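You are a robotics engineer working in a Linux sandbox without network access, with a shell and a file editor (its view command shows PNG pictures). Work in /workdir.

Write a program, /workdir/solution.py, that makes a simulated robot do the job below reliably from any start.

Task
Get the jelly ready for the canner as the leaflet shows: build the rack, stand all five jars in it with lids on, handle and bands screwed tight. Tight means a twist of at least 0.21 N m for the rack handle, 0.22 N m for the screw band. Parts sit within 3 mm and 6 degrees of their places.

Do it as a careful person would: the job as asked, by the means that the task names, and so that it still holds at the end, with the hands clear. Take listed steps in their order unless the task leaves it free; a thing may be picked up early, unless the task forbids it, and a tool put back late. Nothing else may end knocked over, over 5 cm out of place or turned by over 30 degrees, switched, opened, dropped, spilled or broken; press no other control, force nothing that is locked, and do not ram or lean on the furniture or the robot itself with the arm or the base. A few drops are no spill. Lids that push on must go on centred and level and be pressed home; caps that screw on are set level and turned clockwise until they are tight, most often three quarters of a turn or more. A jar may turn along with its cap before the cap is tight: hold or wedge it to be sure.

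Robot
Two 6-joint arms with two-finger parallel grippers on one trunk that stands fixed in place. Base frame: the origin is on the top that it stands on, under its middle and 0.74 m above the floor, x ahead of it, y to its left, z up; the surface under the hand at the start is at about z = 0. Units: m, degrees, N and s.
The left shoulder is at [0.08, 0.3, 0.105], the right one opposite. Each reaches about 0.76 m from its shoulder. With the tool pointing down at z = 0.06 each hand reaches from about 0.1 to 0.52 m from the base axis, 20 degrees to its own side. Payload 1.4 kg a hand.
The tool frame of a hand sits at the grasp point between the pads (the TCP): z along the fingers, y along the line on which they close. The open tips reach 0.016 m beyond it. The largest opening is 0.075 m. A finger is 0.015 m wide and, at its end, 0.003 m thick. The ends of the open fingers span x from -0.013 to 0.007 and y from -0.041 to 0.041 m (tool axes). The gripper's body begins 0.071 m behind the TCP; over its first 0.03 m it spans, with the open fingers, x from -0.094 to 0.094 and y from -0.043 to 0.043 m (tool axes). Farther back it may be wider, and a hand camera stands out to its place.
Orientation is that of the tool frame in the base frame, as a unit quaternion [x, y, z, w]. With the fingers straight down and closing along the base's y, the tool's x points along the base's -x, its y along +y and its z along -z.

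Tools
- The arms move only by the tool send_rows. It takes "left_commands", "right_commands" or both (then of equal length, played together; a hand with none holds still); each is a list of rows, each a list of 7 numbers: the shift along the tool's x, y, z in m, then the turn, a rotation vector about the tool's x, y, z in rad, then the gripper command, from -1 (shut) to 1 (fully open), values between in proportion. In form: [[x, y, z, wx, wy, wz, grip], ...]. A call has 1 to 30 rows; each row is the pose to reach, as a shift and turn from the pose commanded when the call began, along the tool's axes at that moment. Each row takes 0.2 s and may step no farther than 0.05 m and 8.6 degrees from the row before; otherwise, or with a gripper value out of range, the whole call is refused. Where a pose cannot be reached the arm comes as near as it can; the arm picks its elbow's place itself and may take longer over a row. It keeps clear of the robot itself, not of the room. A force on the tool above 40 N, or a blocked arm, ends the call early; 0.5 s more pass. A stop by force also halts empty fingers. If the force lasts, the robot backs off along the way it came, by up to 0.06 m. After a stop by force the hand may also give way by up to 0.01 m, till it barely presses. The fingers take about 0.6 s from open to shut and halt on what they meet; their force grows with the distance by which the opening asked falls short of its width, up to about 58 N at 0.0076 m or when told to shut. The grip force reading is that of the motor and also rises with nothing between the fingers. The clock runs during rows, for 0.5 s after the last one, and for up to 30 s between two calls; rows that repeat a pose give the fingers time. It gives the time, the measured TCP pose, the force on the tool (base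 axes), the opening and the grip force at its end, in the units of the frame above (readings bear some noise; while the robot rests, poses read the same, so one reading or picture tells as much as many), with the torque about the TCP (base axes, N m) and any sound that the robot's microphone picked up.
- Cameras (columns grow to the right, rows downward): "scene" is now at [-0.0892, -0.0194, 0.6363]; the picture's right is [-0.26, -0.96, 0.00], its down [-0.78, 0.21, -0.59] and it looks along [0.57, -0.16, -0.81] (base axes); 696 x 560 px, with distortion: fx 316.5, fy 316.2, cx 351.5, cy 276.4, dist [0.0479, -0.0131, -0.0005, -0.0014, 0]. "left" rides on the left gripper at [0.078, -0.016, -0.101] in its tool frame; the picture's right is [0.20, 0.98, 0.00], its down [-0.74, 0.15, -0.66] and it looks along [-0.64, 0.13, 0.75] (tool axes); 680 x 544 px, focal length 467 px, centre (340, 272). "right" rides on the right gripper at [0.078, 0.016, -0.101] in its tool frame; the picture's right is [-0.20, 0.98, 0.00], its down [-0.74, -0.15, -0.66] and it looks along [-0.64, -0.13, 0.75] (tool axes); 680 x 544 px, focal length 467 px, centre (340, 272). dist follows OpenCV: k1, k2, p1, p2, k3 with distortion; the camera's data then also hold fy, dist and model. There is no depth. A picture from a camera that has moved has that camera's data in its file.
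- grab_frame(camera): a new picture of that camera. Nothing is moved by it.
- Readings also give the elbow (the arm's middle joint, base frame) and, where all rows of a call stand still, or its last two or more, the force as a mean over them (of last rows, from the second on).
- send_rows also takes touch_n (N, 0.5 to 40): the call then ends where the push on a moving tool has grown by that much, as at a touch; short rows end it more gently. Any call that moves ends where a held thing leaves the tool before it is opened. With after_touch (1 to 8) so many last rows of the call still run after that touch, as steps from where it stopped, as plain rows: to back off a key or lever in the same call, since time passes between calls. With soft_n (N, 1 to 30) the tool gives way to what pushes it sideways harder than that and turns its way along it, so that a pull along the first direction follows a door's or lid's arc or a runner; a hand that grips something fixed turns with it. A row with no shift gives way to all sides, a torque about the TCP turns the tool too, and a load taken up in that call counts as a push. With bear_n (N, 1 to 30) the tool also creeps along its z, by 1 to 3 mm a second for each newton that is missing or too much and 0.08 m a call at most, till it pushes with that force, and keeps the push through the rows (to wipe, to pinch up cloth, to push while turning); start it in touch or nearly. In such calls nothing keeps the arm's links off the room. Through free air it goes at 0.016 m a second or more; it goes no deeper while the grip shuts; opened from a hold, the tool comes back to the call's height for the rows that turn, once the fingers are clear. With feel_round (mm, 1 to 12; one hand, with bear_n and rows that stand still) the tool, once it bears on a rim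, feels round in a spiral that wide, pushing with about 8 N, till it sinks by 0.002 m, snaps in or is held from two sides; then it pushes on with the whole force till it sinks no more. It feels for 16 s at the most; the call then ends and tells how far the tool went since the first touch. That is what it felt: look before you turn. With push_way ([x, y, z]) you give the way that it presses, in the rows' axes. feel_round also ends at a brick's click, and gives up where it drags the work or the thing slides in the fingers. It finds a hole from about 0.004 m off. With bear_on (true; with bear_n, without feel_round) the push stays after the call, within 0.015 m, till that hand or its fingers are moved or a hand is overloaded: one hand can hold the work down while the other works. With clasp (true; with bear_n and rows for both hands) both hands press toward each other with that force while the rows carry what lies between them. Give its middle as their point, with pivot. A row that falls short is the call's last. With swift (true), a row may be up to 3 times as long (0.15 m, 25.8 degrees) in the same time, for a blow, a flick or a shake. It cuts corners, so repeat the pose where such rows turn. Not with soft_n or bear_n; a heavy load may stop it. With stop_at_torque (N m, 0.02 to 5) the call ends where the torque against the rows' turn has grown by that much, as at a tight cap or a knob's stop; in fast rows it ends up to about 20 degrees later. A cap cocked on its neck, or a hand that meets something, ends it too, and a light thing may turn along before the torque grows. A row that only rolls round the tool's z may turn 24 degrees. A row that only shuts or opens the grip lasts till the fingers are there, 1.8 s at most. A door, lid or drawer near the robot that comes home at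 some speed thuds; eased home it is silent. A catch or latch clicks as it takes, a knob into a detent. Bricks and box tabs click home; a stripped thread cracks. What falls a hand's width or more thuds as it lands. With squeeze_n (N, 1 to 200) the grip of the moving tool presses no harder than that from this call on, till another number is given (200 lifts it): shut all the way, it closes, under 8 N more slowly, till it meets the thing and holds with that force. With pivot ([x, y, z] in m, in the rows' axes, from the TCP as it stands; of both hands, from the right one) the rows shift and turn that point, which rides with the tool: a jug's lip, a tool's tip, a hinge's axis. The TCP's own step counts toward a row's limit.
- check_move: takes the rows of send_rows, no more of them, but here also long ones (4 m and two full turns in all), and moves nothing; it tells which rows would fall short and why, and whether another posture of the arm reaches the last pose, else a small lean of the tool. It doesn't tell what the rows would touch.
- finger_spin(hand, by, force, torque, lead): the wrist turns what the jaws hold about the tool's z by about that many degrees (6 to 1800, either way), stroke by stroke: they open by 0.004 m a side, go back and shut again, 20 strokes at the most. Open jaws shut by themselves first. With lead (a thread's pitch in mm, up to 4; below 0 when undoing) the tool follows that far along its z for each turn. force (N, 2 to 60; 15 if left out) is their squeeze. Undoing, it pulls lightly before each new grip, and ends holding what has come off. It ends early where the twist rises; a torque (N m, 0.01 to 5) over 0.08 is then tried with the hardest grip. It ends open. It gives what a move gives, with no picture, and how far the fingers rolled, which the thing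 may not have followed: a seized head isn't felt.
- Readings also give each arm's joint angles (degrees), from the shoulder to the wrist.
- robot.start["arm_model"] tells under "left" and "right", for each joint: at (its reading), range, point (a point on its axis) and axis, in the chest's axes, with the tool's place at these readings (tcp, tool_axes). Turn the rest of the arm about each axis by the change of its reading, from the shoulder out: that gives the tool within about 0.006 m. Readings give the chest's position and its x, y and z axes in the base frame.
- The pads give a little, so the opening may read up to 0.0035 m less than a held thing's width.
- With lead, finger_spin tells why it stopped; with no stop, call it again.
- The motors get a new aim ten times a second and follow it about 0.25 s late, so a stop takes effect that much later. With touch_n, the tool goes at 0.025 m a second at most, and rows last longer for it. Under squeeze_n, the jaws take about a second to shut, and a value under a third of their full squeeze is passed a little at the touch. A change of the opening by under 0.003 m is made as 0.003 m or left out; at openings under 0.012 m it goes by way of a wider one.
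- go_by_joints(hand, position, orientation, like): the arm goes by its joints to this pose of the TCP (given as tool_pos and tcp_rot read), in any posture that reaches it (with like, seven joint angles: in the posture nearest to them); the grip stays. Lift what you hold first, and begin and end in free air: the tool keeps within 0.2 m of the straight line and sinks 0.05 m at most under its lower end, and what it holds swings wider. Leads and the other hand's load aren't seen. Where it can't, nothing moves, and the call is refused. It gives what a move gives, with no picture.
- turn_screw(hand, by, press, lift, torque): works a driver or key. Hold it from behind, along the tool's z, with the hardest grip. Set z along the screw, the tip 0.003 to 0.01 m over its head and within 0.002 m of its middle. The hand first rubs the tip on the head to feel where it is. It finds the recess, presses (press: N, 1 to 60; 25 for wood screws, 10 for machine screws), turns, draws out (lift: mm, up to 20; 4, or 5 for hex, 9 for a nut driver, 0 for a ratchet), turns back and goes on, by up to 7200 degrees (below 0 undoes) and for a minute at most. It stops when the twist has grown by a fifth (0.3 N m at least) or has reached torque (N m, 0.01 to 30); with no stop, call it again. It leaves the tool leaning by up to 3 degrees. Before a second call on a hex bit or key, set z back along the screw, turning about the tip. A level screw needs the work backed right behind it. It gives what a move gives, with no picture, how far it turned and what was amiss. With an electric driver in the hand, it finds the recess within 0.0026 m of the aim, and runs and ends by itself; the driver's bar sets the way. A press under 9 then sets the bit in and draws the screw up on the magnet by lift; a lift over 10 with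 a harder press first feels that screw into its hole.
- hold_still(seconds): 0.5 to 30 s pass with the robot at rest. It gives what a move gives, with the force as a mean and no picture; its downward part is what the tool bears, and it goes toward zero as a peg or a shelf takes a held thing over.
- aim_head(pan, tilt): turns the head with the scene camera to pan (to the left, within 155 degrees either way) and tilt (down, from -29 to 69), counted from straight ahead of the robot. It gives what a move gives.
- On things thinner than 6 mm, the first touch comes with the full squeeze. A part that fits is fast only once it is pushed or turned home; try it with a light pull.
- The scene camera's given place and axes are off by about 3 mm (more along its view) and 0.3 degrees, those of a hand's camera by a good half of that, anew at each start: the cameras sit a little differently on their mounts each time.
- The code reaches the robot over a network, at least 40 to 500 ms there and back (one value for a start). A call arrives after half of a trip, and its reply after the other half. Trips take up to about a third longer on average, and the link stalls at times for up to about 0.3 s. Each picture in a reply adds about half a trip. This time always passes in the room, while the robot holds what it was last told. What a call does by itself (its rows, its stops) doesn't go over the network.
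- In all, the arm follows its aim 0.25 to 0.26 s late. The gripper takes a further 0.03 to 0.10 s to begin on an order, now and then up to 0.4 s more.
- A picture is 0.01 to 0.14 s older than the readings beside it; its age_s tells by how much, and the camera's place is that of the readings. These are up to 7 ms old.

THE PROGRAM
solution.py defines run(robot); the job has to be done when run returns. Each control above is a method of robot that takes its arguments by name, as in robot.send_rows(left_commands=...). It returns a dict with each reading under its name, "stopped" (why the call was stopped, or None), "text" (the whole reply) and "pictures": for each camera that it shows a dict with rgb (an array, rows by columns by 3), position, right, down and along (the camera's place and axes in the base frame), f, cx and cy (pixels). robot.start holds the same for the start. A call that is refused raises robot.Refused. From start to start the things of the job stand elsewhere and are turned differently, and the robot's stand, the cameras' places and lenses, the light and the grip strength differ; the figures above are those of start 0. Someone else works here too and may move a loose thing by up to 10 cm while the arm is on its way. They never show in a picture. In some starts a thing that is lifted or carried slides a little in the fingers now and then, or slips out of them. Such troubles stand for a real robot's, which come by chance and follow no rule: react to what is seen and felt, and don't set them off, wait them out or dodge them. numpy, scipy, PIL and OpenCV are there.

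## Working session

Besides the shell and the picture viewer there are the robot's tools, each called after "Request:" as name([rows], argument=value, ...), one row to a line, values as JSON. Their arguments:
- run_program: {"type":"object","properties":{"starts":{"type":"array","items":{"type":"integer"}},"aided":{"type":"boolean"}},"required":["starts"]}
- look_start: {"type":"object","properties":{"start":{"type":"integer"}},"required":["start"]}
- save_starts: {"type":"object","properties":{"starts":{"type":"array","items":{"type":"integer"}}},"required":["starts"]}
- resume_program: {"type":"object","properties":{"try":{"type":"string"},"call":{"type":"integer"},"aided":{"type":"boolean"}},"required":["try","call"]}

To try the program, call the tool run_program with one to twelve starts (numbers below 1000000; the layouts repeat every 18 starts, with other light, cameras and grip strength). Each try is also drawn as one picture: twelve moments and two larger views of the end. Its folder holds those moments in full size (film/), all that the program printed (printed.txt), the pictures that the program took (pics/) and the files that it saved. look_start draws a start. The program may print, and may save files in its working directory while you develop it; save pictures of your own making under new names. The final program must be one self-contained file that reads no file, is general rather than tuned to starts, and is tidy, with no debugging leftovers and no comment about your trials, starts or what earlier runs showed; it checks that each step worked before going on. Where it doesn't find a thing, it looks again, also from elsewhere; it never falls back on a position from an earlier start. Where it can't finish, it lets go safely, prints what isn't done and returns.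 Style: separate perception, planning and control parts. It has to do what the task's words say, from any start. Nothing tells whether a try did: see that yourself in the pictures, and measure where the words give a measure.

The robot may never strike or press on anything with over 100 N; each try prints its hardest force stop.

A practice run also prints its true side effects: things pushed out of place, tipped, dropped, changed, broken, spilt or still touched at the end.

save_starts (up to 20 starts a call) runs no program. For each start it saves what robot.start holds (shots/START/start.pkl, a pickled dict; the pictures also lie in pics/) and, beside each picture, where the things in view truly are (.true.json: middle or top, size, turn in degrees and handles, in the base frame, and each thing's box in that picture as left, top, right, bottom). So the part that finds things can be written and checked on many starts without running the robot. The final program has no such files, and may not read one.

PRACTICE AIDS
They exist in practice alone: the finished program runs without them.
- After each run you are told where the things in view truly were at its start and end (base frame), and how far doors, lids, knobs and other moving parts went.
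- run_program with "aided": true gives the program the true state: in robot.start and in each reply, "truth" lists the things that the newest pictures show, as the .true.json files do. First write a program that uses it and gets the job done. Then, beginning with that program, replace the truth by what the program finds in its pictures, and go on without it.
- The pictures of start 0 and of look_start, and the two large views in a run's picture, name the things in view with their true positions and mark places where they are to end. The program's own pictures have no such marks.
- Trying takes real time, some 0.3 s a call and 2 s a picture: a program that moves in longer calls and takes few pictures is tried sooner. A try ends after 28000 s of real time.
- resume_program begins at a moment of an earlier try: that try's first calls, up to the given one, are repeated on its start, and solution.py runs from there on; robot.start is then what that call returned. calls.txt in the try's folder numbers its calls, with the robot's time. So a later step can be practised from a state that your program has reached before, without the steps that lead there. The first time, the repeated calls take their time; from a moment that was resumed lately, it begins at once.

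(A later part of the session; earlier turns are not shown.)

```bash
cd /workdir && cat dev/src/41_hand.py
```

```text
# ---------------------------------------------------------------------------
# Control: what a hand can do with a part
# ---------------------------------------------------------------------------

HARDEST_GRIP = 60
HANDLE_TWIST, BAND_TWIST = 0.3, 0.43    # N m as felt, well over what counts as tight

# How a part is offered to its place, try by try: tipped by so many degrees, nearer to the camera and aside in mm.
PLAIN_OFFERS = ((0, 0, 0), (0, 0, 0), (0, 0.8, 0), (0, -0.8, 0), (0, 0, 0.8), (0, 0, -0.8), (0, 1.5, 0), (0, -1.5, 0))
OFFERS = {LID: ((0, 0, 0), (0, 0, 1.2), (0, 0, -1.2), (0, 0, 0)),
          BAND: ((6, 0.7, 0), (0, 0, 0), (10, 1, 0), (6, 1.2, 0), (0, 0.5, 0), (6, 0.3, 0), (0, -0.5, 0), (10, 0.4, 0),
                 (6, 0.7, 0.6), (6, 0.7, -0.6), (6, -0.2, 0), (10, 1.6, 0))}


class Hand(Arm):
    def __init__(self, link, side, world):
        super().__init__(link, side)
        self.world = world
        self.cargo, self.grip = None, None    # the part that it holds, in tool axes, and how

    @property
    def foot(self):
        return self.cargo.frame[:3, 3]

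    @property
    def carried(self):
        return self.tool @ self.cargo.frame

    @property
    def ahead(self):
        """The level direction that leads away from the camera."""
        return unit(np.cross(self.tool[:3, 1], UP))

    @property
    def lean(self):
        """The angle in degrees that the hand makes with its cargo's axis."""
        return np.degrees(np.arctan2(-self.cargo.frame[0, 2], -self.cargo.frame[2, 2]))

    @property
    def mover(self):
        return Mover(self.model, self.grip.width if self.cargo else self.opening, self.cargo)

    def holds(self, grip):
        return abs(self.width + 0.001 - grip.width) < 0.0035

    # Getting about

    def go(self, tool, room=None):
        """Goes to a pose by a free route."""
        corners = self.mover.route(self.tool, tool, room or Room(self.world.columns()))
        if corners is None:
            raise Setback(f'the {self.side} arm finds no free way')
        note('go', legs=[round(100 * span(a, b)) for a, b in zip(corners, corners[1:])], to=tool)  #dev
        for a, b in zip(corners, corners[1:]):
            self.drive(a, b, span(a, b) / (0.032 if self.cargo else 0.042))
            if np.abs(self.q - b).max() > 0.04:
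                note('ASTRAY', by=np.degrees(self.q - b))  #dev
                self.reset_aim()
                self.drive(self.q, b, 2)

    def park(self):
        if travel(self.tool, parked(self.side)) > 0.08:
            self.go(parked(self.side))

    def retreat(self, far=0.035):
        """Draws the fingers back along their length, as far as the arm can."""
        for tool in (backed(self.tool, far * share) for share in (1, 0.7, 0.4)):
            if self.model.joints(tool, 0) is not None:
                return self.move(tool)

    # Taking up and setting down

    def close_on(self, part, grip, tool, squeeze):
        """Goes the last of the way and grips. Returns the part's pose in tool axes."""
        for _ in range(2):
            self.move(tool, 0.01)
            if np.linalg.norm(gap(self.tool, tool)[:3]) < 0.002:
                break
        if travel(self.tool, tool) > 0.015:
            raise Setback(f"the hand doesn't get to the {part.kind.name}")
        before = self.tool  #dev
        with suppress(Setback):
            self.shut(squeeze)
        note('shut', width=self.width * 1e3, miss=gap(tool, before), moved=gap(before, self.tool))  #dev
        if not self.holds(grip):
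            raise Setback(f'the fingers missed the {part.kind.name}')
        held = inverse(self.tool) @ part.frame
        return shifted(held, -apply(held, grip.height * UP) * (0, 1, 0))

    def seize(self, part, grip, tool):
        """Makes a part its cargo. A lid has to lie at the very tips, or they would land on the jar before it does."""
        held = self.close_on(part, grip, tool, grip.squeeze)
        if part.kind is LID and (too_deep := grip.depth - held[2, 3]) > 0.0016:
            self.open(grip.width + 0.008)
            held = self.close_on(part, grip, backed(tool, too_deep / 3), grip.squeeze)
        self.cargo, self.grip, self.load = Part(part.kind, held), grip, part.kind.weight

    def take(self, part, grip, tool, backs=(APPROACH, APPROACH / 2)):
        """Comes up to a part, looking at it from these distances, and grips it."""
        self.opening = grip.opening
        self.go(backed(tool, backs[0]))
        for count in range(5):
            before, seen = part.frame, locate(self.look(), self.world, part, 0.008 if count else 0.02)
            if seen is None:
                self.world.lose(part)
                raise Setback(f'the {part.kind.name} is not where it was')
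            part.frame, part.sure, tool = seen, True, seen @ inverse(before) @ tool
            if seen[:3, 2] @ before[:3, 2] < 0.85 or part.kind is LID and seen[2, 3] < before[2, 3] - 0.006:
                raise Setback(f'the {part.kind.name} lies otherwise than it seemed to')
            if count >= len(backs) - 1 and distance(*(apply(f, grip.height * UP) for f in (before, seen))) < 0.004:
                break
            room = Room(self.world.columns(part))
            if part in self.world.loose and self.mover.crowding(backed(tool, 0, 0.004), room)[0] > 1:
                better = stance(self.model, part.kind, grip, Spot(seen, empty=False), inverse(seen) @ tool, room)[1]
                tool = tool if better is None else better
            self.go(backed(tool, backs[min(count + 1, len(backs) - 1)]))
        try:
            self.seize(part, grip, tool)
        except Setback:
            part.misses += 1
            if part.misses % 3 == 0:
                self.world.lose(part)
            raise
        self.world.take(part)

    def lift(self):
        """Raises the cargo from where it stood or lay, and clear of the stud or the rings if that was in the rack."""
        tool = lifted(self.carried, self.tool)
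        if self.world.in_rack(self.carried[:3, 3]):
            lowest = hull_points(self.cargo.kind, self.carried)[:, 2].min()
            tool = backed(self.tool, 0, max(self.cargo.kind.entry + HOVER - lowest, 0.01))
        if self.model.joints(tool, -0.02) is None:
            self.rise_to(apply(tool, self.foot)[2])
        else:
            self.move(tool, 0.008)

    def rise_to(self, height):
        self.move(self.model.tool(self.landing(self.q, self.foot, height)), 0.006)

    def see_cargo(self):
        """Looks how the cargo sits in the fingers. Returns the view with the cargo masked, or None if that's hidden."""
        view = self.look()
        if not self.holds(self.grip):
            raise Setback(f'the {self.cargo.kind.name} has slipped')
        hide_nearer(view, [part for part in self.world.racked() if part.kind is HANDLE], self.carried[:3, 3])
        if (held := locate_in_hand(view, self.tool, self.cargo, self.grip)) is None:
            return None
        self.cargo.frame = held
        hide_part(view, Part(self.cargo.kind, self.carried))
        return view

    def over(self, frame, height):
        """The tool's pose from which the shoulder alone would lower the cargo by this height into that pose."""
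        q = self.model.joints(frame @ inverse(self.cargo.frame), 0)
        if q is None:
            raise Setback(f'the place for the {self.cargo.kind.name} is out of reach')
        return self.model.tool(self.landing(q, self.foot, frame[2, 3] + height))

    def facing(self, spot, room):
        """The pose that the cargo is to take at a spot: that way round which suits the arm."""
        tool = stance(self.model, self.cargo.kind, self.grip, spot, inverse(self.cargo.frame), room)[1]
        if tool is None:
            raise Setback(f'no room to put the {self.cargo.kind.name} down')
        return tool @ self.cargo.frame

    def let_go(self):
        self.cargo, self.load = None, 0.0
        self.press(0)
        self.open(self.grip.opening)
        self.retreat()

    def set_down(self, spot):
        """Brings the cargo to a resting spot and lowers it till it stands."""
        kind, frame = self.cargo.kind, self.facing(spot, Room(self.world.columns()))
        self.go(self.over(frame, 0.025))
        self.see_cargo()
        self.move(self.over(frame, HOVER))
        self.lower(self.foot, frame[2, 3] - 0.008)
        note('set down', at=self.carried, truth=(kind, frame))  #dev
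        self.world.loose.append(Part(kind, shifted(frame, -spot.above * UP), sure=not spot.above))
        self.let_go()

    def abandon(self):
        """Lowers the cargo onto whatever is below it and lets go."""
        with suppress(Setback):
            self.lower(self.foot, -0.005, touch_n=6)
        self.world.drop(Part(self.cargo.kind, self.carried))
        self.let_go()

    # Putting into the rack

    def aim_at(self, place, spin):
        """Hovers with the cargo till it and its place show in line. Returns its entry pose and the last view."""
        world, kind = self.world, self.cargo.kind
        rise, hover = pose(place=(kind.entry - kind.seat) * UP), HOVER + 0.012 * (kind is BAND)
        entry = world.rack @ world.seat(kind, place) @ rise @ spin
        for count in range(5):
            tool = self.over(entry, hover)
            if travel(self.tool, tool) > 0.03:
                self.go(tool)
            else:
                self.move(tool)
            if (view := self.see_cargo()) is None or (seat := locate_seat(view, world, kind, place)) is None:
                hover += 0.005
                continue
            entry = levelled(seat @ rise) @ spin
            miss = gap(self.model.tool(self.landing(self.q, self.foot, entry[2, 3])) @ self.cargo.frame, entry)
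            note('aim', miss=miss)  #dev
            if count > 2 or np.linalg.norm(miss[:3]) < 0.0025 and np.linalg.norm(miss[3:]) < 0.03:
                return entry, view
        if view is not None:
            world.refuse(kind, place)
        raise Setback(f"the {kind.name} or its place doesn't show")

    def feel_down(self, entry, depth):
        """Lowers the cargo through its entry pose, by that depth at most. Returns how far it has gone in."""
        self.trim(self.foot, entry[:3, 3], self.cargo.kind.slack)
        sunk = entry[2, 3] - self.lower(self.foot, entry[2, 3] - depth)
        note('lowered', sunk=1e3 * sunk, off=1e3 * (self.carried - entry)[:2, 3], truth=(self.cargo.kind, entry))  #dev
        return sunk

    def slide_in(self, entry):
        """Lowers the cargo onto the stud or into its ring. Returns whether it went all the way."""
        depth = self.cargo.kind.entry - self.cargo.kind.seat
        if self.feel_down(entry, 0.01) < 0.005:
            return False
        self.move(shifted(entry, -depth * UP) @ inverse(self.cargo.frame), 0.006)
        self.press(3)
        note('slid', above=1e3 * (self.carried[2, 3] - entry[2, 3] + depth))  #dev
        if self.carried[2, 3] < entry[2, 3] - depth + 0.0035:
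            return True
        self.move(backed(entry @ inverse(self.cargo.frame), 0, 0.005), 0.006)
        return False

    def lay_on(self, entry):
        """Lowers the lid onto the jar's rim. Returns whether it lies there.

        If a fingertip beside it lands on the rim first, it falls the last bit and is then pinched into line."""
        if (sunk := self.feel_down(entry, 0.006)) < -0.0042:
            return False
        if sunk < 0.001:
            self.rise_to(self.carried[2, 3] + 0.0012)
            self.open(self.grip.width + 0.005)
            self.lower(self.foot, entry[2, 3] - 0.003)
            self.shut(self.grip.squeeze)
            note('pinched', w=1e3 * self.width, z=1e3 * (self.carried - entry)[2, 3], truth=(LID, entry))  #dev
        return True

    def start_on(self, entry):
        """Sets the handle on the stud and gives it a first turn. Returns whether it stands on the thread."""
        self.feel_down(entry, 0.009)
        self.turn(entry, -FIRST_TURN, push=-5 * UP)
        self.press(1)
        rack = None if (view := self.see_cargo()) is None else locate_rack(view, self.world)
        stud = entry[:3, 3] if rack is None else apply(rack, STUD_TOP * UP)
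        note('turned on', foot=(self.carried[:3, 3] - stud) * 1e3, truth=(HANDLE, entry))  #dev
        if distance(self.carried[:3, 3], stud) < 0.00135:
            return True
        self.turn(entry, FIRST_TURN + 0.1, push=0 * UP)
        return False

    def tilt_on(self, entry):
        """Lowers the band over its lid, near side first if it is tipped. Returns whether it has sunk onto the thread."""
        tipped_over = np.hypot(*entry[:2, 2]) > 0.05
        if self.feel_down(entry, 0.005) > (-0.0015 if tipped_over else 0.0015):
            level = shifted(levelled(self.carried, entry[2, 3] - 0.0085), 0.0005 * tipped_over * self.ahead)
            self.pass_through([blend(self.tool, level @ inverse(self.cargo.frame), k / 6) for k in range(1, 7)])
        self.press(3)
        self.see_cargo()
        note('tilted on', foot=1e3 * (self.carried - entry)[:3, 3], truth=(BAND, entry))  #dev
        return self.carried[2, 3] < entry[2, 3] - 0.0037

    def jar_follows(self, place):
        """Raises the band a little. If its jar comes along, it stands that back and returns True."""
        low = self.carried[2, 3]
        self.rise_to(low + 0.016)
        if (view := self.see_cargo()) is None or not hangs_on(view, self.world, self.carried, place):
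            return False
        self.lower(self.foot, low - 0.003)
        return True

    def offer(self, place, spin):
        """One try at getting the cargo into its place. Returns whether it is in; if not, it hovers over it again."""
        kind = self.cargo.kind
        entry, view = self.aim_at(place, spin)
        if (beneath := {HANDLE: DIVIDER, BAND: LID}.get(kind)) and shows_amiss(view, self.world, beneath, place):
            self.rise_to(self.carried[2, 3] + 0.008)
            if (view := self.see_cargo()) is not None and shows_amiss(view, self.world, beneath, place):
                self.world.unseat(beneath, place)
                raise Setback(f"the {beneath.name} doesn't sit well")
        if {HANDLE: self.start_on, LID: self.lay_on, BAND: self.tilt_on}.get(kind, self.slide_in)(entry):
            return True
        if kind is BAND:
            return self.jar_follows(place)
        self.rise_to(self.carried[2, 3] + 0.012)
        return False

    def put_in(self, place, room):
        """Brings the cargo to its place in the rack and lets go once it sits there."""
        world, kind = self.world, self.cargo.kind
        seat = world.rack @ world.seat(kind, place)
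        frame = self.facing(Spot(seat, place), room)
        across = unit((frame @ inverse(self.cargo.frame))[:3, 1] * (1, 1, 0))
        for tilt, nearer, aside in OFFERS.get(kind, PLAIN_OFFERS):
            shift = (aside * across - nearer * np.cross(across, UP)) / 1000
            offered = pose(rot(-np.radians(tilt) * across) @ frame[:3, :3], frame[:3, 3] + shift)
            if self.offer(place, inverse(seat) @ offered):
                return self.leave_in(place)
            if not kind.seat_leans[0] - 5 < self.lean < kind.seat_leans[1] + 5:
                raise Setback(f'the {kind.name} has swivelled in the fingers')
        world.refuse(kind, place)
        raise Setback(f"the {kind.name} doesn't go into its place")

    def leave_in(self, place):
        self.world.put(self.cargo.kind, place)
        self.let_go()

    # Screwing

    def sight(self, part, place):
        """Looks where a part in the rack stands now. Returns whether it shows."""
        if (seen := locate_racked(self.look(), self.world, part.kind.shape, part.frame, place)) is not None:
            part.frame = pose(part.frame[:3, :3], seen[:3, 3])
        return seen is not None

    def stroke(self, part, hold, halts, push):
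        """Grips a part in the rack and turns it clockwise, halting at these angles to feel the twist.

        Lets go and returns True as soon as that has been high twice; else it turns back for the next stroke."""
        grip, made, high = part.kind.grips[0], 0, 0
        self.close_on(part, grip, part.frame @ hold, HARDEST_GRIP)
        start = self.tool
        for angle in halts:
            self.turn(part.frame, made - angle, turned(start, part.frame, -made), -push * UP)
            made, high = angle, (high + 1) * (self.twist_about(part.frame) > HANDLE_TWIST)
            note('stroke', deg=np.degrees(made), z=part.frame[2, 3] * 1e3, twist=self.twist_about(part.frame), force=self.force, truth=(part.kind, part.frame), truth2=('plate', part.frame))  #dev
            if high == 2:
                break
        self.press(0)
        self.open(grip.width + TURNING_PLAY)
        if high < 2:
            self.turn(part.frame, made, backed(turned(part.frame @ hold, part.frame, -made), 0.008))
        return high == 2

    def wring(self, holder):
        """Turns the band of a jar whose glass the other hand holds, by one stroke. Returns whether both feel it tight."""
        start, jar = self.tool, self.carried
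        idle = np.array([hand.twist_about(jar) for hand in (self, holder)])
        with suppress(Setback):
            for angle in np.linspace(0, TWIST, 9)[1:]:
                self.pass_through([turned(start, jar, -angle)], 0 * UP)
                felt = np.abs([hand.twist_about(jar) for hand in (self, holder)] - idle)
                note('wring', deg=np.degrees(angle), felt=felt, idle=idle, force=np.r_[self.force, holder.force], w=1e3 * np.array([self.width, holder.width]), truth=(BAND, jar), truth2=(JAR, jar))  #dev
                if felt.mean() > BAND_TWIST and felt.min() > BAND_TWIST / 2 or felt[0] > 2 * BAND_TWIST:
                    return True
        return False

    def grip_afresh(self, holder, jar, hold):
        """Lets the other hand bear the jar, turns back, and takes its band again with this pose in its frame."""
        self.press(0)
        self.load = 0.0
        self.open(self.grip.width + TURNING_PLAY)
        self.move(backed(jar.frame @ hold, 0.006))
        if (seen := locate_carried(self.look(), holder, jar.frame)) is not None:
            jar.frame = seen
        self.seize(jar, self.grip, jar.frame @ hold)
```

```bash
cd /workdir && cat dev/src/25_world.py
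```

```text
# ---------------------------------------------------------------------------
# Perception: what is known of the table
# ---------------------------------------------------------------------------

class World:
    """The furniture, the rack with what has been put into it, and the loose parts."""

    def __init__(self):
        self.mats, self.leaflet, self.rack = [], None, None
        self.cloth, self.pucks, self.loose = [], [], []
        self.ghosts, self.pardoned = [], []    # parts that were not where they seemed to be; those given a second chance
        self.placed = {}    # the poses, in the rack's frame, of parts by their kind and place
        self.sealed, self.tight, self.handle_turn, self.refusals = set(), set(), 0.0, Counter()
        self.upset, self.unsought = set(), set()    # the kinds of which one may have fallen; those not looked for since

    def seat(self, kind, place):
        """Where a part belongs, in the rack's frame. Lids and bands belong on their jar, wherever that stands."""
        if kind in (LID, BAND):
            spot = self.placed[JAR, place][:3, 3]
        else:
            spot = apply(self.placed[DIVIDER, 0], RINGS[place]) if kind.count > 1 else np.zeros(3)
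        return pose(place=spot * (1, 1, 0) + kind.seat * UP)

    def open_places(self, kind):
        """The places that lack a part of this kind and are ready for it."""
        if kind is SEALED_JAR:
            ready = self.sealed
        elif kind is JAR:
            ready = set(range(5)) - self.sealed if (HANDLE, 0) in self.tight else ()
        else:
            ready = [0] if kind is SPACER else self.places(KINDS[KINDS.index(kind) - 1])
        return [place for place in ready if (kind, place) not in self.placed]

    def places(self, kind):
        return [place for placed, place in self.placed if placed is kind]

    def not_tight(self, kind):
        screwed = self.places(kind) if kind in (HANDLE, BAND, SEALED_JAR) else ()
        return [place for place in screwed if (kind, place) not in self.tight]

    def wanted(self, kind):
        """How many parts of a kind have yet to go into the rack."""
        total = len(self.sealed) if kind is SEALED_JAR else kind.count - len(self.sealed) * (kind.count > 1)
        return total - len(self.places(kind))

    def lying_about(self, kind):
        return [part for part in self.loose if part.kind is kind]

    def missing(self, kind):
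        return self.wanted(kind) > len(self.lying_about(kind))

    def undone(self):
        kinds = (*KINDS, SEALED_JAR)
        return ([f'{self.wanted(kind)} {kind.name}(s) not in the rack' for kind in kinds if self.wanted(kind)]
                + [f'a {kind.name} not screwed tight' for kind in kinds for _ in self.not_tight(kind)])

    def in_rack(self, point):
        return distance(point, self.rack[:3, 3]) < PLATE_RADIUS

    def place_under(self, part):
        """The place of the jar on which a loose lid or band lies, or None."""
        tops = {place: (self.rack @ self.seat(LID, place))[:3, 3] for place in self.places(JAR)}
        return next((place for place, top in tops.items() if np.linalg.norm(part.middle - top) < 0.015), None)

    def rests(self, kind):
        return [*kind.rests, *kind.falls] if kind in self.upset else kind.rests

    def take(self, part):
        if part in self.loose:
            self.loose.remove(part)
            on_puck = part.kind is LID and abs(part.frame[2, 3] - PUCK_TOP - 0.002) < 0.004
            if on_puck and all(distance(part.middle, puck) > 0.03 for puck in self.pucks):
                self.pucks.append(part.frame[:3, 3])

    def put(self, kind, place):
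        self.placed[kind, place] = self.seat(kind, place)
        if kind is HANDLE:
            self.handle_turn = 0.0

    def unseat(self, kind, place):
        """Counts a part in the rack as a loose one again."""
        frame = self.rack @ self.placed.pop((kind, place))
        self.loose.append(Part(kind, frame, sure=True, doubtful=kind in (JAR, SEALED_JAR)))
        self.upset.add(kind)

    def refuse(self, kind, place):
        """Notes that a part couldn't be put in. If a lid or band keeps failing, what is under it is put in afresh."""
        self.refusals[kind, place] += 1
        if kind in (LID, BAND) and self.refusals[kind, place] % 2 == 0:
            self.unseat(JAR if kind is LID else LID, place)

    def seal(self, place, band):
        """Counts a jar, its lid and its band, which has this pose, as one thing from now on."""
        for kind in (JAR, LID, BAND):
            self.placed.pop((kind, place), None)
        self.sealed.add(place)
        self.placed[SEALED_JAR, place] = levelled(inverse(self.rack) @ band, JAR.seat)

    def lose(self, part):
        """Notes that a part is not where it seemed to be."""
        if part in self.loose:
            self.loose.remove(part)
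            self.ghosts.append(part)
            self.upset.add(part.kind)
            self.unsought.add(part.kind)

    def pardon(self, kind):
        """Gives the ghosts of a kind a second chance. Those in the rack don't show from afar, so they count at once."""
        before = [part for part in self.pardoned if part.kind is kind]
        for ghost in [ghost for ghost in self.ghosts if ghost.kind is kind and not ghost.near(before, 0.015)]:
            self.ghosts.remove(ghost)
            self.pardoned.append(ghost)
            if self.in_rack(ghost.middle) and not kind.paint:
                self.loose.append(ghost)

    def drop(self, part):
        """Notes that a part has left the fingers. Over an open place of the rack it has most likely fallen into that."""
        kind = part.kind
        self.upset.add(kind)
        self.unsought.add(kind)
        if kind.paint:
            self.suspect(kind, part.middle)
        else:
            seats = [Part(kind, self.rack @ self.seat(kind, place), sure=True) for place in self.open_places(kind)]
            self.loose += [seat for seat in seats if seat.near([part], 0.03)]

    def accept(self, part):
        """Notes a part that has been found. A jar may turn out to stand in an open place as it should."""
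        frame = inverse(self.rack) @ part.frame
        for place in self.open_places(part.kind) if part.kind in (JAR, SEALED_JAR) else ():
            if frame[2, 2] > np.cos(0.06) and np.linalg.norm(gap(self.seat(part.kind, place), frame)[:3]) < 0.007:
                return self.put(part.kind, place)
        self.loose.append(part)

    def suspect(self, kind, point):
        """Notes that a part may lie somewhere near a point, perhaps on top of something."""
        self.loose.append(Part(kind, pose(place=point * (1, 1, 0) + 0.02 * UP), sure=True, doubtful=True))

    def doubt(self, kind):
        """Gives up the loose parts of a kind, so that others are looked for."""
        for part in self.lying_about(kind):
            self.lose(part)

    def racked(self, skip=None):
        """The parts in the rack, but for those in the place to be skipped."""
        return [Part(kind, self.rack @ frame) for (kind, place), frame in self.placed.items()
                if kind.count == 1 or place != skip]

    def inside_mat(self, point):
        """How far a point lies inside the edge of a mat; below 0 outside them."""
        return max(np.min(MAT_CORNERS[2, :2] - np.abs(apply(inverse(mat), point)[:2])) for mat in self.mats)

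    def ground(self, point, radius=0.0):
        """The height of what a thing of this radius stands on."""
        return MAT_TOP * (self.inside_mat(point) > -radius)

    def grounds(self, point):
        """The heights that the ground may have at a point that is only roughly known, the likelier first."""
        return list(dict.fromkeys(self.ground(point, radius) for radius in (0, 0.012, -0.012)))

    def beside_mats(self):
        """The strips outside the mats, as columns. They hold a basket with a cloth in it, or a low tray."""
        strips = []
        for mat, sign in zip(sorted(self.mats, key=lambda mat: mat[1, 3]), (-1, 1)):
            corners = mat[:3, 3] * (1, 1, 0) + STRIP_CORNERS * (1, sign, 0)
            basket = any(abs(outline[:, 1].mean() - corners[:, 1].mean()) < 0.15 for outline in self.cloth)
            strips.append((corners, 0.023, 0.085) if basket else (corners, 0, 0.043))
        return strips

    def columns(self, without=None, skip=None):
        """All that an arm has to keep clear of, each as a ground outline, a radius round it and a height."""
        columns = [(np.zeros(3), 0.06, 0.05), (np.zeros(3), 0.035, 0.7), (self.rack[:3, 3], PLATE_RADIUS, PLATE_TOP),
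                   (self.rack[:3, 3], 0.004, STUD_TOP), *self.beside_mats()]
        for base in BASES.values():
            columns += [(base, 0.052, 0.14), (base + MAT_CORNERS * (0.25, 0.75, 0), 0, 0.008)]
        for part in np.linspace(0, 1, 24):
            edge = apply(self.leaflet, LEAFLET_CORNERS[1:3] + 1.5 * part * (LEAFLET_CORNERS[0] - LEAFLET_CORNERS[1]))
            columns.append((edge, 0.005, edge[0, 2] + 0.01))
        columns += [(apply(mat, MAT_CORNERS), 0, MAT_TOP) for mat in self.mats]
        columns += [(outline, 0, 0.105) for outline in self.cloth] + [(puck, 0.012, PUCK_TOP) for puck in self.pucks]
        parts = [part for part in self.loose + self.racked(skip) if without not in (part, part.kind)]
        return columns + [column for part in parts for column in part.columns()]

    def find_furniture(self, view):
        """Finds the mats, the leaflet and the rack plate. Returns whether all are known."""
        overview = Overview(view)
        if len(mats := overview.find_mats()) == 2:
            self.mats = mats
            cloth = cv2.morphologyEx((overview.plan('cloth', 0.08) > 0.7).view(np.uint8), cv2.MORPH_OPEN, np.ones((7, 7)))
            outlines = cv2.findContours(cloth * self.zone(0.34), cv2.RETR_EXTERNAL, cv2.CHAIN_APPROX_SIMPLE)[0]
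            self.cloth = [Overview.GRID[tuple(cv2.convexHull(outline)[:, 0].T[::-1])] for outline in outlines]
        self.leaflet = next(iter(overview.find_leaflet()), self.leaflet)
        self.rack = next(iter(overview.find_plate()), self.rack)
        return len(self.mats) == 2 and self.leaflet is not None and self.rack is not None

    def follow_plate(self, view):
        """Notes the rack's new place if a picture shows that it has been shifted."""
        for plate in Overview(view).find_plate():
            if 0.015 < distance(plate[:3, 3], self.rack[:3, 3]) < 0.13:
                self.rack = pose(self.rack[:3, :3], plate[:3, 3] * (1, 1, 0))

    def zone(self, beyond):
        """The cells of an overview that lie at most so far to the side of the mats' middles."""
        sides = [mat[1, 3] for mat in self.mats]
        x, y = Overview.GRID[..., 0], Overview.GRID[..., 1]
        return (y > min(sides) - beyond) & (y < max(sides) + beyond) & (x < self.mats[0][0, 3] + 0.33)

    def open_zone(self):
        """The cells of an overview where a loose part may lie."""
        zone = self.zone(0.24).view(np.uint8)
        behind_leaflet = apply(self.leaflet, np.vstack([LEAFLET_CORNERS[1:3], LEAFLET_CORNERS[[3, 0]] * (2, 1.3, 0)]))
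        strips = [corners + MAT_CORNERS * (0.2, 0, 0) + (0.03, 0, 0) for corners, _, _ in self.beside_mats()]
        for corners in [behind_leaflet] + strips:
            cells = (corners - Overview.GRID[0, 0])[:, 1::-1] / Overview.CELL
            cv2.fillConvexPoly(zone, cells.round().astype(np.int32), 0)
        return zone

    def update(self, view):
        """Checks the loose parts against a picture and adds missing ones."""
        overview, zone = Overview(view), self.open_zone()
        for part in self.racked():
            view.hide(hull_points(part.kind, part.frame), 2)
        for kind in (SEALED_JAR, JAR, BAND, HANDLE, DIVIDER, LID, SPACER):
            if kind is DIVIDER:
                view.hide(apply(self.rack, ring(20)[0] * PLATE_RADIUS + PLATE_TOP * UP), 1)
                view.hide(apply(self.leaflet, LEAFLET_CORNERS + np.outer((0.04, 0.008, -0.008, -0.04), (0, 1, 0))), 1)
            if self.wanted(kind):
                self.update_kind(overview, zone, kind, self.wanted(kind))
            for part in self.lying_about(kind):
                view.hide(hull_points(kind, part.frame), 2)

    def update_kind(self, overview, zone, kind, wanted):
        view = overview.view
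        spots = [(Part(kind, shifted(frame, self.ground(frame[:3, 3]) * UP)), colour)
                 for frame, colour in overview.candidates(kind, self.rests(kind), zone, wanted + 4)
                 if colour > kind.least[0]]
        known = self.lying_about(kind)
        kept = [part for part in known if part.sure or part.near([spot for spot, _ in spots], 0.02)
                or view.shows(view.project(hull_points(kind, part.frame))).mean() < 0.8]
        found = [(self.merit(view, spot) * colour, spot) for spot, colour in spots if len(kept) < wanted]
        for merit, spot in sorted(found, key=first, reverse=True):
            if merit and len(kept) < wanted and not spot.near(kept, 0.03):
                kept.append(spot)
        unseen = [part for part in known if part not in kept][:wanted - len(kept)]
        self.loose = [part for part in self.loose if part.kind is not kind] + kept + unseen

    def merit(self, view, part):
        """Rates a part that shows by its colours. One that can be examined counts, as doubtful, even if it fits badly."""
        misled = sum(part.near([ghost], 0.015) for ghost in self.ghosts if ghost.kind is part.kind)
        examinable = part.kind.paint is not None and part.kind in self.upset
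        if misled > examinable:
            return 0
        fit = self.refine(view, part)
        part.doubtful = examinable and bool(misled or not fit or not part.upright or self.in_rack(part.middle))
        return max(fit, 0.1 * examinable)

    def refine(self, view, part):
        """Fits a part that shows by its colours to the picture's edges. Returns how well it fits, or 0."""
        kind, spread = part.kind, (0.008, 0.008, 0.003, 0.06, 0.06, 0.1)
        guesses = attitudes(view, self, part) if kind is SPACER or kind in self.upset else [part.frame]
        if kind is HANDLE and not part.upright:
            guesses = list(handle_poses(view, self, part))
        fits = [fit_outline(view, kind.shape, [guess], spread, 0.012) for guess in guesses]
        if kind is SEALED_JAR:
            fits = [(frame, fit * (0.4 + kind.paint.share([view], frame))) for frame, fit in fits]
        part.frame, fit = max([(fits[0][0], fits[0][1] + 0.11)] + fits, key=second)
        if part.upright and kind is not HANDLE:
            height = kind.rests[0][2, 3] + self.ground(part.middle, 0.8 * min(kind.hull[0][0], 0.03))
            foot = view.on_level(view.project(part.frame[:3, 3]), height)
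            part.frame = pose(rot(UP * bearing(part.frame[:3, 0])), foot)
        fit = min(fit, max(map(second, fits)))
        return fit * (fit > kind.least[1]) * (1 + 0.15 * part.upright)
```

```bash
cd /workdir && cat dev/src/26_close.py dev/src/27_fallen.py
```

```text
# ---------------------------------------------------------------------------
# Perception: close looks with a hand's camera
# ---------------------------------------------------------------------------

GOOD_FIT = 0.42
RACK_ON_PLATE = pose(rot(UP * 0.1 * np.pi), -PLATE_TOP * UP)    # the leaflet has a ring between two spokes of holes
STANDING = np.array([0.003, 0.003, 0.002, 0.012, 0.012, 0.02])
TUMBLED = np.array([0.005, 0.005, 0.004, 0.12, 0.12, 0.12])
LID_SPREAD = np.array([0.002, 0.002, 0.001, 0.03, 0.03, 0.001])


def levelled(frame, height=None):
    """The frame stood upright, at its own height or the one given."""
    up = frame[:3, 2] * np.sign(frame[2, 2])
    place = frame[:3, 3] if height is None else frame[:3, 3] * (1, 1, 0) + height * UP
    return pose(rot(np.cross(up, UP)) @ frame[:3, :3], place)


def swung(frame):
    """The frame, and the same turned by up to a tenth of a turn either way."""
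    return [frame @ pose(rot(UP * angle)) for angle in sorted(np.linspace(-0.6, 0.6, 13), key=abs)]


def hide_part(view, part, spare=0.0):
    """Masks a part, but for the openings in it."""
    out = ring(20)[0]
    if part.kind is BAND and not spare:
        for ways in zip(out, np.roll(out, 1, 0)):
            view.hide(apply(part.frame, [way * radius + z * UP for way in ways for radius, z in BAND_SECTION]), 2)
        return
    for radius, low, high in part.kind.hull if part.kind is not DIVIDER else part.kind.hull[1:]:
        view.hide(apply(part.frame, np.vstack([out * (radius + spare) + z * UP for z in (low, high + spare)])))


def hide_nearer(view, parts, point):
    for part in parts:
        if distance(part.middle, view.eye) < distance(point, view.eye) - 0.02:
            hide_part(view, part, 0.001)


def attitudes(view, world, part):
    """A part in every way that it may stand or lie, on the same line of sight. From afar these look alike."""
    kind, axis = part.kind, part.frame[:3, 2]
    if kind in (DIVIDER, HANDLE):
        return [part.frame]
    poses = []
    for rest in world.rests(kind):
        way = rest[:3, 2] * (-1 if kind is SPACER and rest[:3, 2] @ axis < 0 else 1)
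        turn = Rotation.align_vectors([way], [axis])[0].as_matrix() @ part.frame[:3, :3]
        middle = view.on_level(view.project(part.middle), Part(kind, rest).middle[2] + world.ground(part.middle))
        poses.append(pose(turn, middle - kind.hull[-1][2] / 2 * way))
    return poses


def handle_poses(view, world, handle):
    """A lying handle swung a little about its knob, with either end on whatever may be under it."""
    seen, axis = apply(handle.frame, KNOB * UP), handle.frame[:3, 2]
    for swing, below_knob in itertools.product((0, -0.1, 0.1, -0.22, 0.22), world.grounds(seen)):
        knob = view.on_level(view.project(seen), below_knob + 0.0165)
        foot = knob * (1, 1, 0) - KNOB * heading(bearing(axis) + swing)
        for below_foot in world.grounds(foot):
            way = unit(knob - foot - (below_foot + 0.009) * UP)
            yield pose(rot(np.cross(axis, way)) @ handle.frame[:3, :3], knob - KNOB * way)


def resting_poses(view, world, part):
    """How a part that is about there may rest. A jar or a band may stand aslant over a mat's edge."""
    radius, point = part.kind.hull[0][0], part.frame[:3, 3]
    if part.kind is HANDLE and abs(part.frame[2, 2]) < 0.2:
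        return [part.frame, *handle_poses(view, world, part)]
    if part.kind is DIVIDER:
        return swung(part.frame)
    if part.frame[2, 2] < 0.7 or part.kind not in (JAR, BAND) or abs(world.inside_mat(point)) > radius + 0.012:
        return [part.frame]
    inward = unit([world.inside_mat(point + 0.001 * axis) - world.inside_mat(point) for axis in np.eye(3)])
    turn = levelled(part.frame)[:3, :3]
    return [part.frame] + [pose(rot(slope * np.cross(inward, UP)) @ turn, point * (1, 1, 0) + height * UP)
                           for slope, height in ((0, 0), (0, MAT_TOP), (0.17, 0.004), (0.28, 0.0065))]


def leaning(part):
    """A part tipped a little in every direction, as when it has come to rest on something."""
    return [pose(rot(0.22 * way), part.middle + 0.003 * UP) @ shifted(part.frame, -part.middle) for way in ring(6)[0]]


def locate(view, world, part, search):
    """The pose of a part that lies within `search` of where it is thought to, or None."""
    hide_nearer(view, [other for other in world.loose + world.racked() if other is not part], part.middle)
    kind, spread = part.kind, (search / 2, search / 2, 0.003, 0.04, 0.04, 0.15)
    frame, fit = fit_outline(view, kind.shape, resting_poses(view, world, part), spread, search)
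    if kind is HANDLE:
        again = fit_outline(view, kind.shape, resting_poses(view, world, Part(HANDLE, frame)), spread, search / 2)
        frame, fit = max((frame, fit), again, key=second)
    if kind is SPACER or kind is LID and kind in world.upset:
        other, other_fit = fit_outline(view, kind.shape, attitudes(view, world, part), spread, search)
        frame, fit = (other, other_fit) if other_fit > fit + 0.03 else (frame, fit)
    if fit < GOOD_FIT + 0.1:
        other, other_fit = fit_outline(view, kind.shape, leaning(part), (0.01, 0.01, 0.006, 0.1, 0.1, 0.15), search)
        frame, fit = (other, other_fit) if other_fit > GOOD_FIT + 0.1 else (frame, fit)
    note('locate', kind.name, fit=fit, at=frame, moved=gap(part.frame, frame), truth=(kind, frame))  #dev
    if kind is LID and fit < GOOD_FIT and world.place_under(part) is not None:
        frame, fit = part.frame, GOOD_FIT
    by_paint = part.sure and kind.paint and fit > 0.25 and kind.paint.share([view], frame) > 0.5
    if fit < GOOD_FIT and not by_paint or kind is LID and shows_jelly(view, frame[:3, 3]):
        return None
    return levelled(frame) if abs(frame[2, 2]) > 0.998 else frame


def locate_in_hand(view, tool, cargo, grip):
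    """The cargo's pose in tool axes, or None. Between flat pads it can slide and swivel."""
    pads = apply(cargo.frame, grip.height * UP)
    for angles, search, enough in (((0, -0.08, 0.08), 0.005, 0.6), ((-0.18, 0.18, -0.3, 0.3, 0), 0.012, GOOD_FIT)):
        guesses = [tool @ pose(rot((0, angle, 0)), pads) @ shifted(cargo.frame, -pads) for angle in angles]
        if cargo.kind is DIVIDER:
            guesses += swung(tool @ cargo.frame)
        frame, fit = fit_outline(view, cargo.kind.shape, guesses, (0.6 * search, 0.001, 0.6 * search, 0.03, 0.08, 0.03),
                                 search, tool[:3, :3])
        note('in hand', cargo.kind.name, fit=fit, moved=gap(cargo.frame, inverse(tool) @ frame))  #dev
        if fit > enough * (0.75 if cargo.kind is DIVIDER else 1):
            return inverse(tool) @ frame
    return None


def locate_rack(view, world, wide=False):
    """The rack's pose by the holes in its plate, else by the outlines of its parts, or None."""
    if sighting := sight_plate(view, world.rack[:3, 3]):
        rack = view.frame @ sighting[0] @ RACK_ON_PLATE
        rack = rack @ fifths(rack, world.rack)
        note('plate', n=sighting[1], moved=gap(world.rack, rack))  #dev
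    else:
        parts = [(part.kind.shape, inverse(world.rack) @ part.frame) for part in world.racked()]
        guesses = swung(world.rack) if wide else [world.rack]
        rack, fit = fit_outline(view, Group([(PLATE, pose())] + parts), guesses, STANDING, 0.015 if wide else 0.008)
        note('rack', fit=fit, moved=gap(world.rack, rack))  #dev
        if fit < (1 if wide else 0.7) * GOOD_FIT:
            return None
    world.rack = levelled(rack, 0)
    return rack


def locate_racked(view, world, shape, frame, place):
    """The pose of something that stands about there in a place of the rack, or None."""
    hide_nearer(view, world.racked(place), frame[:3, 3])
    found, fit = fit_outline(view, shape, swung(frame) if shape is DIVIDER.shape else [frame], STANDING, 0.007)
    if shape is LID.shape:
        found, fit = fit_outline(view, shape, [found, frame], (0.004, 0.004, 0.002, 0.08, 0.08, 0.001), 0.015)
    note('racked', fit=fit, moved=gap(frame, found))  #dev
    return found if fit > GOOD_FIT else None


def locate_seat(view, world, kind, place):
    """The pose that a part is to take in the rack, as this picture shows it, or None."""
    if kind not in (LID, BAND):
        rack = locate_rack(view, world)
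        return None if rack is None else rack @ world.seat(kind, place)
    shape = JAR.shape if kind is LID else LIDDED_JAR
    if (jar := locate_racked(view, world, shape, world.rack @ world.placed[JAR, place], place)) is None:
        return None
    world.placed[JAR, place] = levelled(inverse(world.rack) @ jar, JAR.seat)
    seat = jar @ pose(place=(LID.seat - JAR.seat) * UP)
    if kind is BAND:
        lid, fit = fit_outline(view, LID.shape, [seat], LID_SPREAD, 0.007)
        note('lid', fit=fit, moved=gap(seat, lid), truth=(LID, lid), truth2=(JAR, jar))  #dev
        seat = shifted(lid if fit > GOOD_FIT else seat, (BAND.seat - LID.seat) * UP)
    return seat


def measure_seated(view, world, kind, place):
    """How far a part in the rack is off its place, as a shift and a turn, or None. Notes how it stands."""
    if kind not in (LID, BAND):
        locate_rack(view, world)
    if (found := locate_racked(view, world, kind.shape, world.rack @ world.placed[kind, place], place)) is None:
        return None
    found = inverse(world.rack) @ found
    if kind is DIVIDER:
        found = found @ fifths(found, np.eye(4))
    world.placed[kind, place] = found if kind is LID else levelled(found, kind.seat)
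    return gap(world.seat(kind, place), found)


def sits_well(kind, off):
    """Judges what `measure_seated` gives. What was felt to slide home sits well even if it doesn't show."""
    if off is None:
        return kind in (SPACER, JAR, SEALED_JAR)
    askew = np.hypot(off[3], off[4]) > 0.05 or kind is DIVIDER and abs(off[5]) > 0.06
    return kind is HANDLE or np.hypot(off[0], off[1]) < 0.006 and off[2] < (0.0065 if kind is BAND else 0.005) and not askew


def shows_jelly(view, middle):
    """Whether a jar's mouth is open, by the colour round its middle."""
    red, green, _ = np.median(sample(view.rgb.astype(np.float32), view.project(middle + 0.008 * ring(12)[0])), 0)
    return red > 1.8 * green


def shows_amiss(view, world, kind, place):
    """Whether this picture shows that a part in the rack doesn't sit well."""
    if (off := measure_seated(view, world, kind, place)) is None:
        return kind is LID
    note('beneath', off=off)  #dev
    return not sits_well(kind, off)


def hangs_on(view, world, band, place):
    """Whether the jar of a place has come along with its band, which has been raised to this pose."""
    standing = world.rack @ world.placed[JAR, place]
    hanging = pose(standing[:3, :3], band[:3, 3] - (BAND_ON_JAR + 0.002) * UP)
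    hide_nearer(view, world.racked(place), standing[:3, 3])
    fits = [fit_outline(view, LIDDED_JAR, [frame], (0.0015, 0.0015, 0.001, 0.012, 0.012, 0.02), 0.004)[1]
            for frame in (standing, hanging)]
    lid_left = fit_outline(view, LID.shape, [levelled(world.rack @ world.placed[LID, place])], LID_SPREAD, 0.005)[1]
    note('hangs', fits=np.array(fits), lid=lid_left, truth=(JAR, standing))  #dev
    return lid_left < 0.35 and fits[1] > fits[0] - 0.08


def locate_carried(view, carrier, frame):
    """The pose of the sealed jar that another hand holds about there, or None."""
    for finger in finger_slices(carrier.width):
        view.hide(apply(carrier.tool, finger[:3].reshape(-1, 3)), 6)
    found, fit = fit_outline(view, SEALED_JAR.shape, [frame], (0.004, 0.004, 0.004, 0.02, 0.02, 0.02), 0.012)
    note('carried', fit=fit, moved=gap(frame, found))  #dev
    return found if fit > GOOD_FIT else None


# ---------------------------------------------------------------------------
# Perception: a part that may lie anyhow, from several sides
# ---------------------------------------------------------------------------

def colour_spots(views, paint, middle):
    """The points near a middle round which the views agree best in showing a paint's colours."""
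    cell, across = 0.004, np.arange(-0.15, 0.15, 0.004)
    grid = np.stack(np.meshgrid(across + middle[0], across + middle[1], np.arange(0.002, 0.125, cell)), -1)
    votes = 0
    for view in views:
        pixels = view.project(grid.reshape(len(grid), -1, 3))
        votes += view.shows(pixels) * (sample(sum(map(view.shares.get, paint.patches)), pixels) - 0.55)
    density = gaussian_filter(np.maximum(votes.reshape(grid.shape[:3]) - 0.45, 0), 0.012 / cell, mode='constant')
    peaks = (density == maximum_filter(density, 11)) & (density > max(0.01, 0.25 * density.max()))
    return grid[peaks][np.argsort(-density[peaks])[:3]]


def by_colour(views, paint, spot):
    """Where, near a spot, the middle of a paint has to be for it to cover most of its colours in the views."""
    turns, middles = Rotation.random(600, CHANCE), spot + CHANCE.normal(0, 0.012, (600, 3))
    for scatter in np.geomspace(1, 0.08, 10):
        matrices = turns.as_matrix()
        filled, matched = sum(paint.cover(view, matrices, middles - matrices @ paint.middle) for view in views)
        ranks = np.argsort(0.45 * filled - matched)[np.arange(600) % int(15 + 90 * scatter)]
        turns = Rotation.from_rotvec(CHANCE.normal(0, 0.45 * scatter, (600, 3))) * turns[ranks]
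        middles = middles[ranks] + CHANCE.normal(0, 0.008 * scatter, (600, 3))
    return middles.mean(0)


def all_attitudes(kind, spot):
    """Poses of a part in which its paint's middle is at a spot, and in which it doesn't reach far into the table."""
    arm = np.linalg.norm(hull_points(kind, pose(place=-kind.paint.middle)), axis=1).max()
    heights = np.linspace(1, -1, int(12 * (arm / 0.009) ** 2))
    turns = [rot(UP * 2.4 * k) @ rot((0, np.arccos(height), 0)) for k, height in enumerate(heights)]
    frames = [pose(turn, spot - turn @ kind.paint.middle) for turn in turns]
    return [frame for frame in frames if hull_points(kind, frame)[:, 2].min() > -0.012]


def by_edges(views, kind, frames):
    """The pose, near one of these, that the views bear out best."""
    def merit(frame):
        sunk = max(-0.004 - hull_points(kind, frame)[:, 2].min(), 0)
        return support(views, kind.shape, frame, reaches[-1] / 2) + 0.3 * kind.paint.share(views, frame) - 10 * sunk

    for keep, reaches in ((20, (9, 6)), (8, (6, 5, 4)), (3, (5, 4, 3)), (1, (4, 3, 3))):
        frames = [settle_outline(views, kind.shape, frame, frame, TUMBLED, reaches) for frame in frames]
        frames = sorted(frames, key=merit, reverse=True)[:keep]
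        middle = pose(place=kind.shape.middle)
        frames += [frame @ middle @ nudge(CHANCE.normal(0, 0.6 * TUMBLED)) @ inverse(middle)
                   for frame in frames for _ in range(50 // keep)]
    return frames[0]


def overlaps(part, other):
    """Whether two parts would have to be inside each other."""
    inner = apply(part.frame, np.linspace(0.2, 0.8, 7)[:, None] * part.kind.hull[-1][2] * UP)
    inner = apply(inverse(other.frame), inner)
    return any(np.any((np.hypot(*inner.T[:2]) < radius) & (inner[:, 2] > low) & (inner[:, 2] < high))
               for radius, low, high in other.kind.hull)


def find_fallen(views, world, kind, middle):
    """A part that lies near a middle in any attitude and is none of the known ones, or None."""
    known = [part for part in world.loose + world.racked() if part.kind.paint and not part.doubtful]
    alike, masked = [part for part in known if part.kind.paint.hues & kind.paint.hues], [view.copy() for view in views]
    for view, other in itertools.product(masked, alike):
        hide_part(view, other, 0.002)
    for spot in colour_spots(masked, kind.paint, middle):
        spot, clear = by_colour(masked, kind.paint, spot), [view.copy() for view in views]
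        for view in clear:
            hide_nearer(view, known, spot)
        clear = sorted(clear, key=lambda view: len(trace(view, kind.shape, pose(place=spot - kind.paint.middle))[0]))[-5:]
        if frames := all_attitudes(kind, spot):
            part = Part(kind, by_edges(clear, kind, frames), sure=True)
            fit, share = support(clear, kind.shape, part.frame, 2), kind.paint.share(clear, part.frame)
            note('fallen', kind.name, spot=1e3 * spot, at=part.frame, fit=fit, share=share, over=any(overlaps(part, other) for other in alike), truth=(kind, part.frame))  #dev
            if fit > 0.45 and share > 0.35 and not any(overlaps(part, other) for other in alike):
                return part
    return None
```

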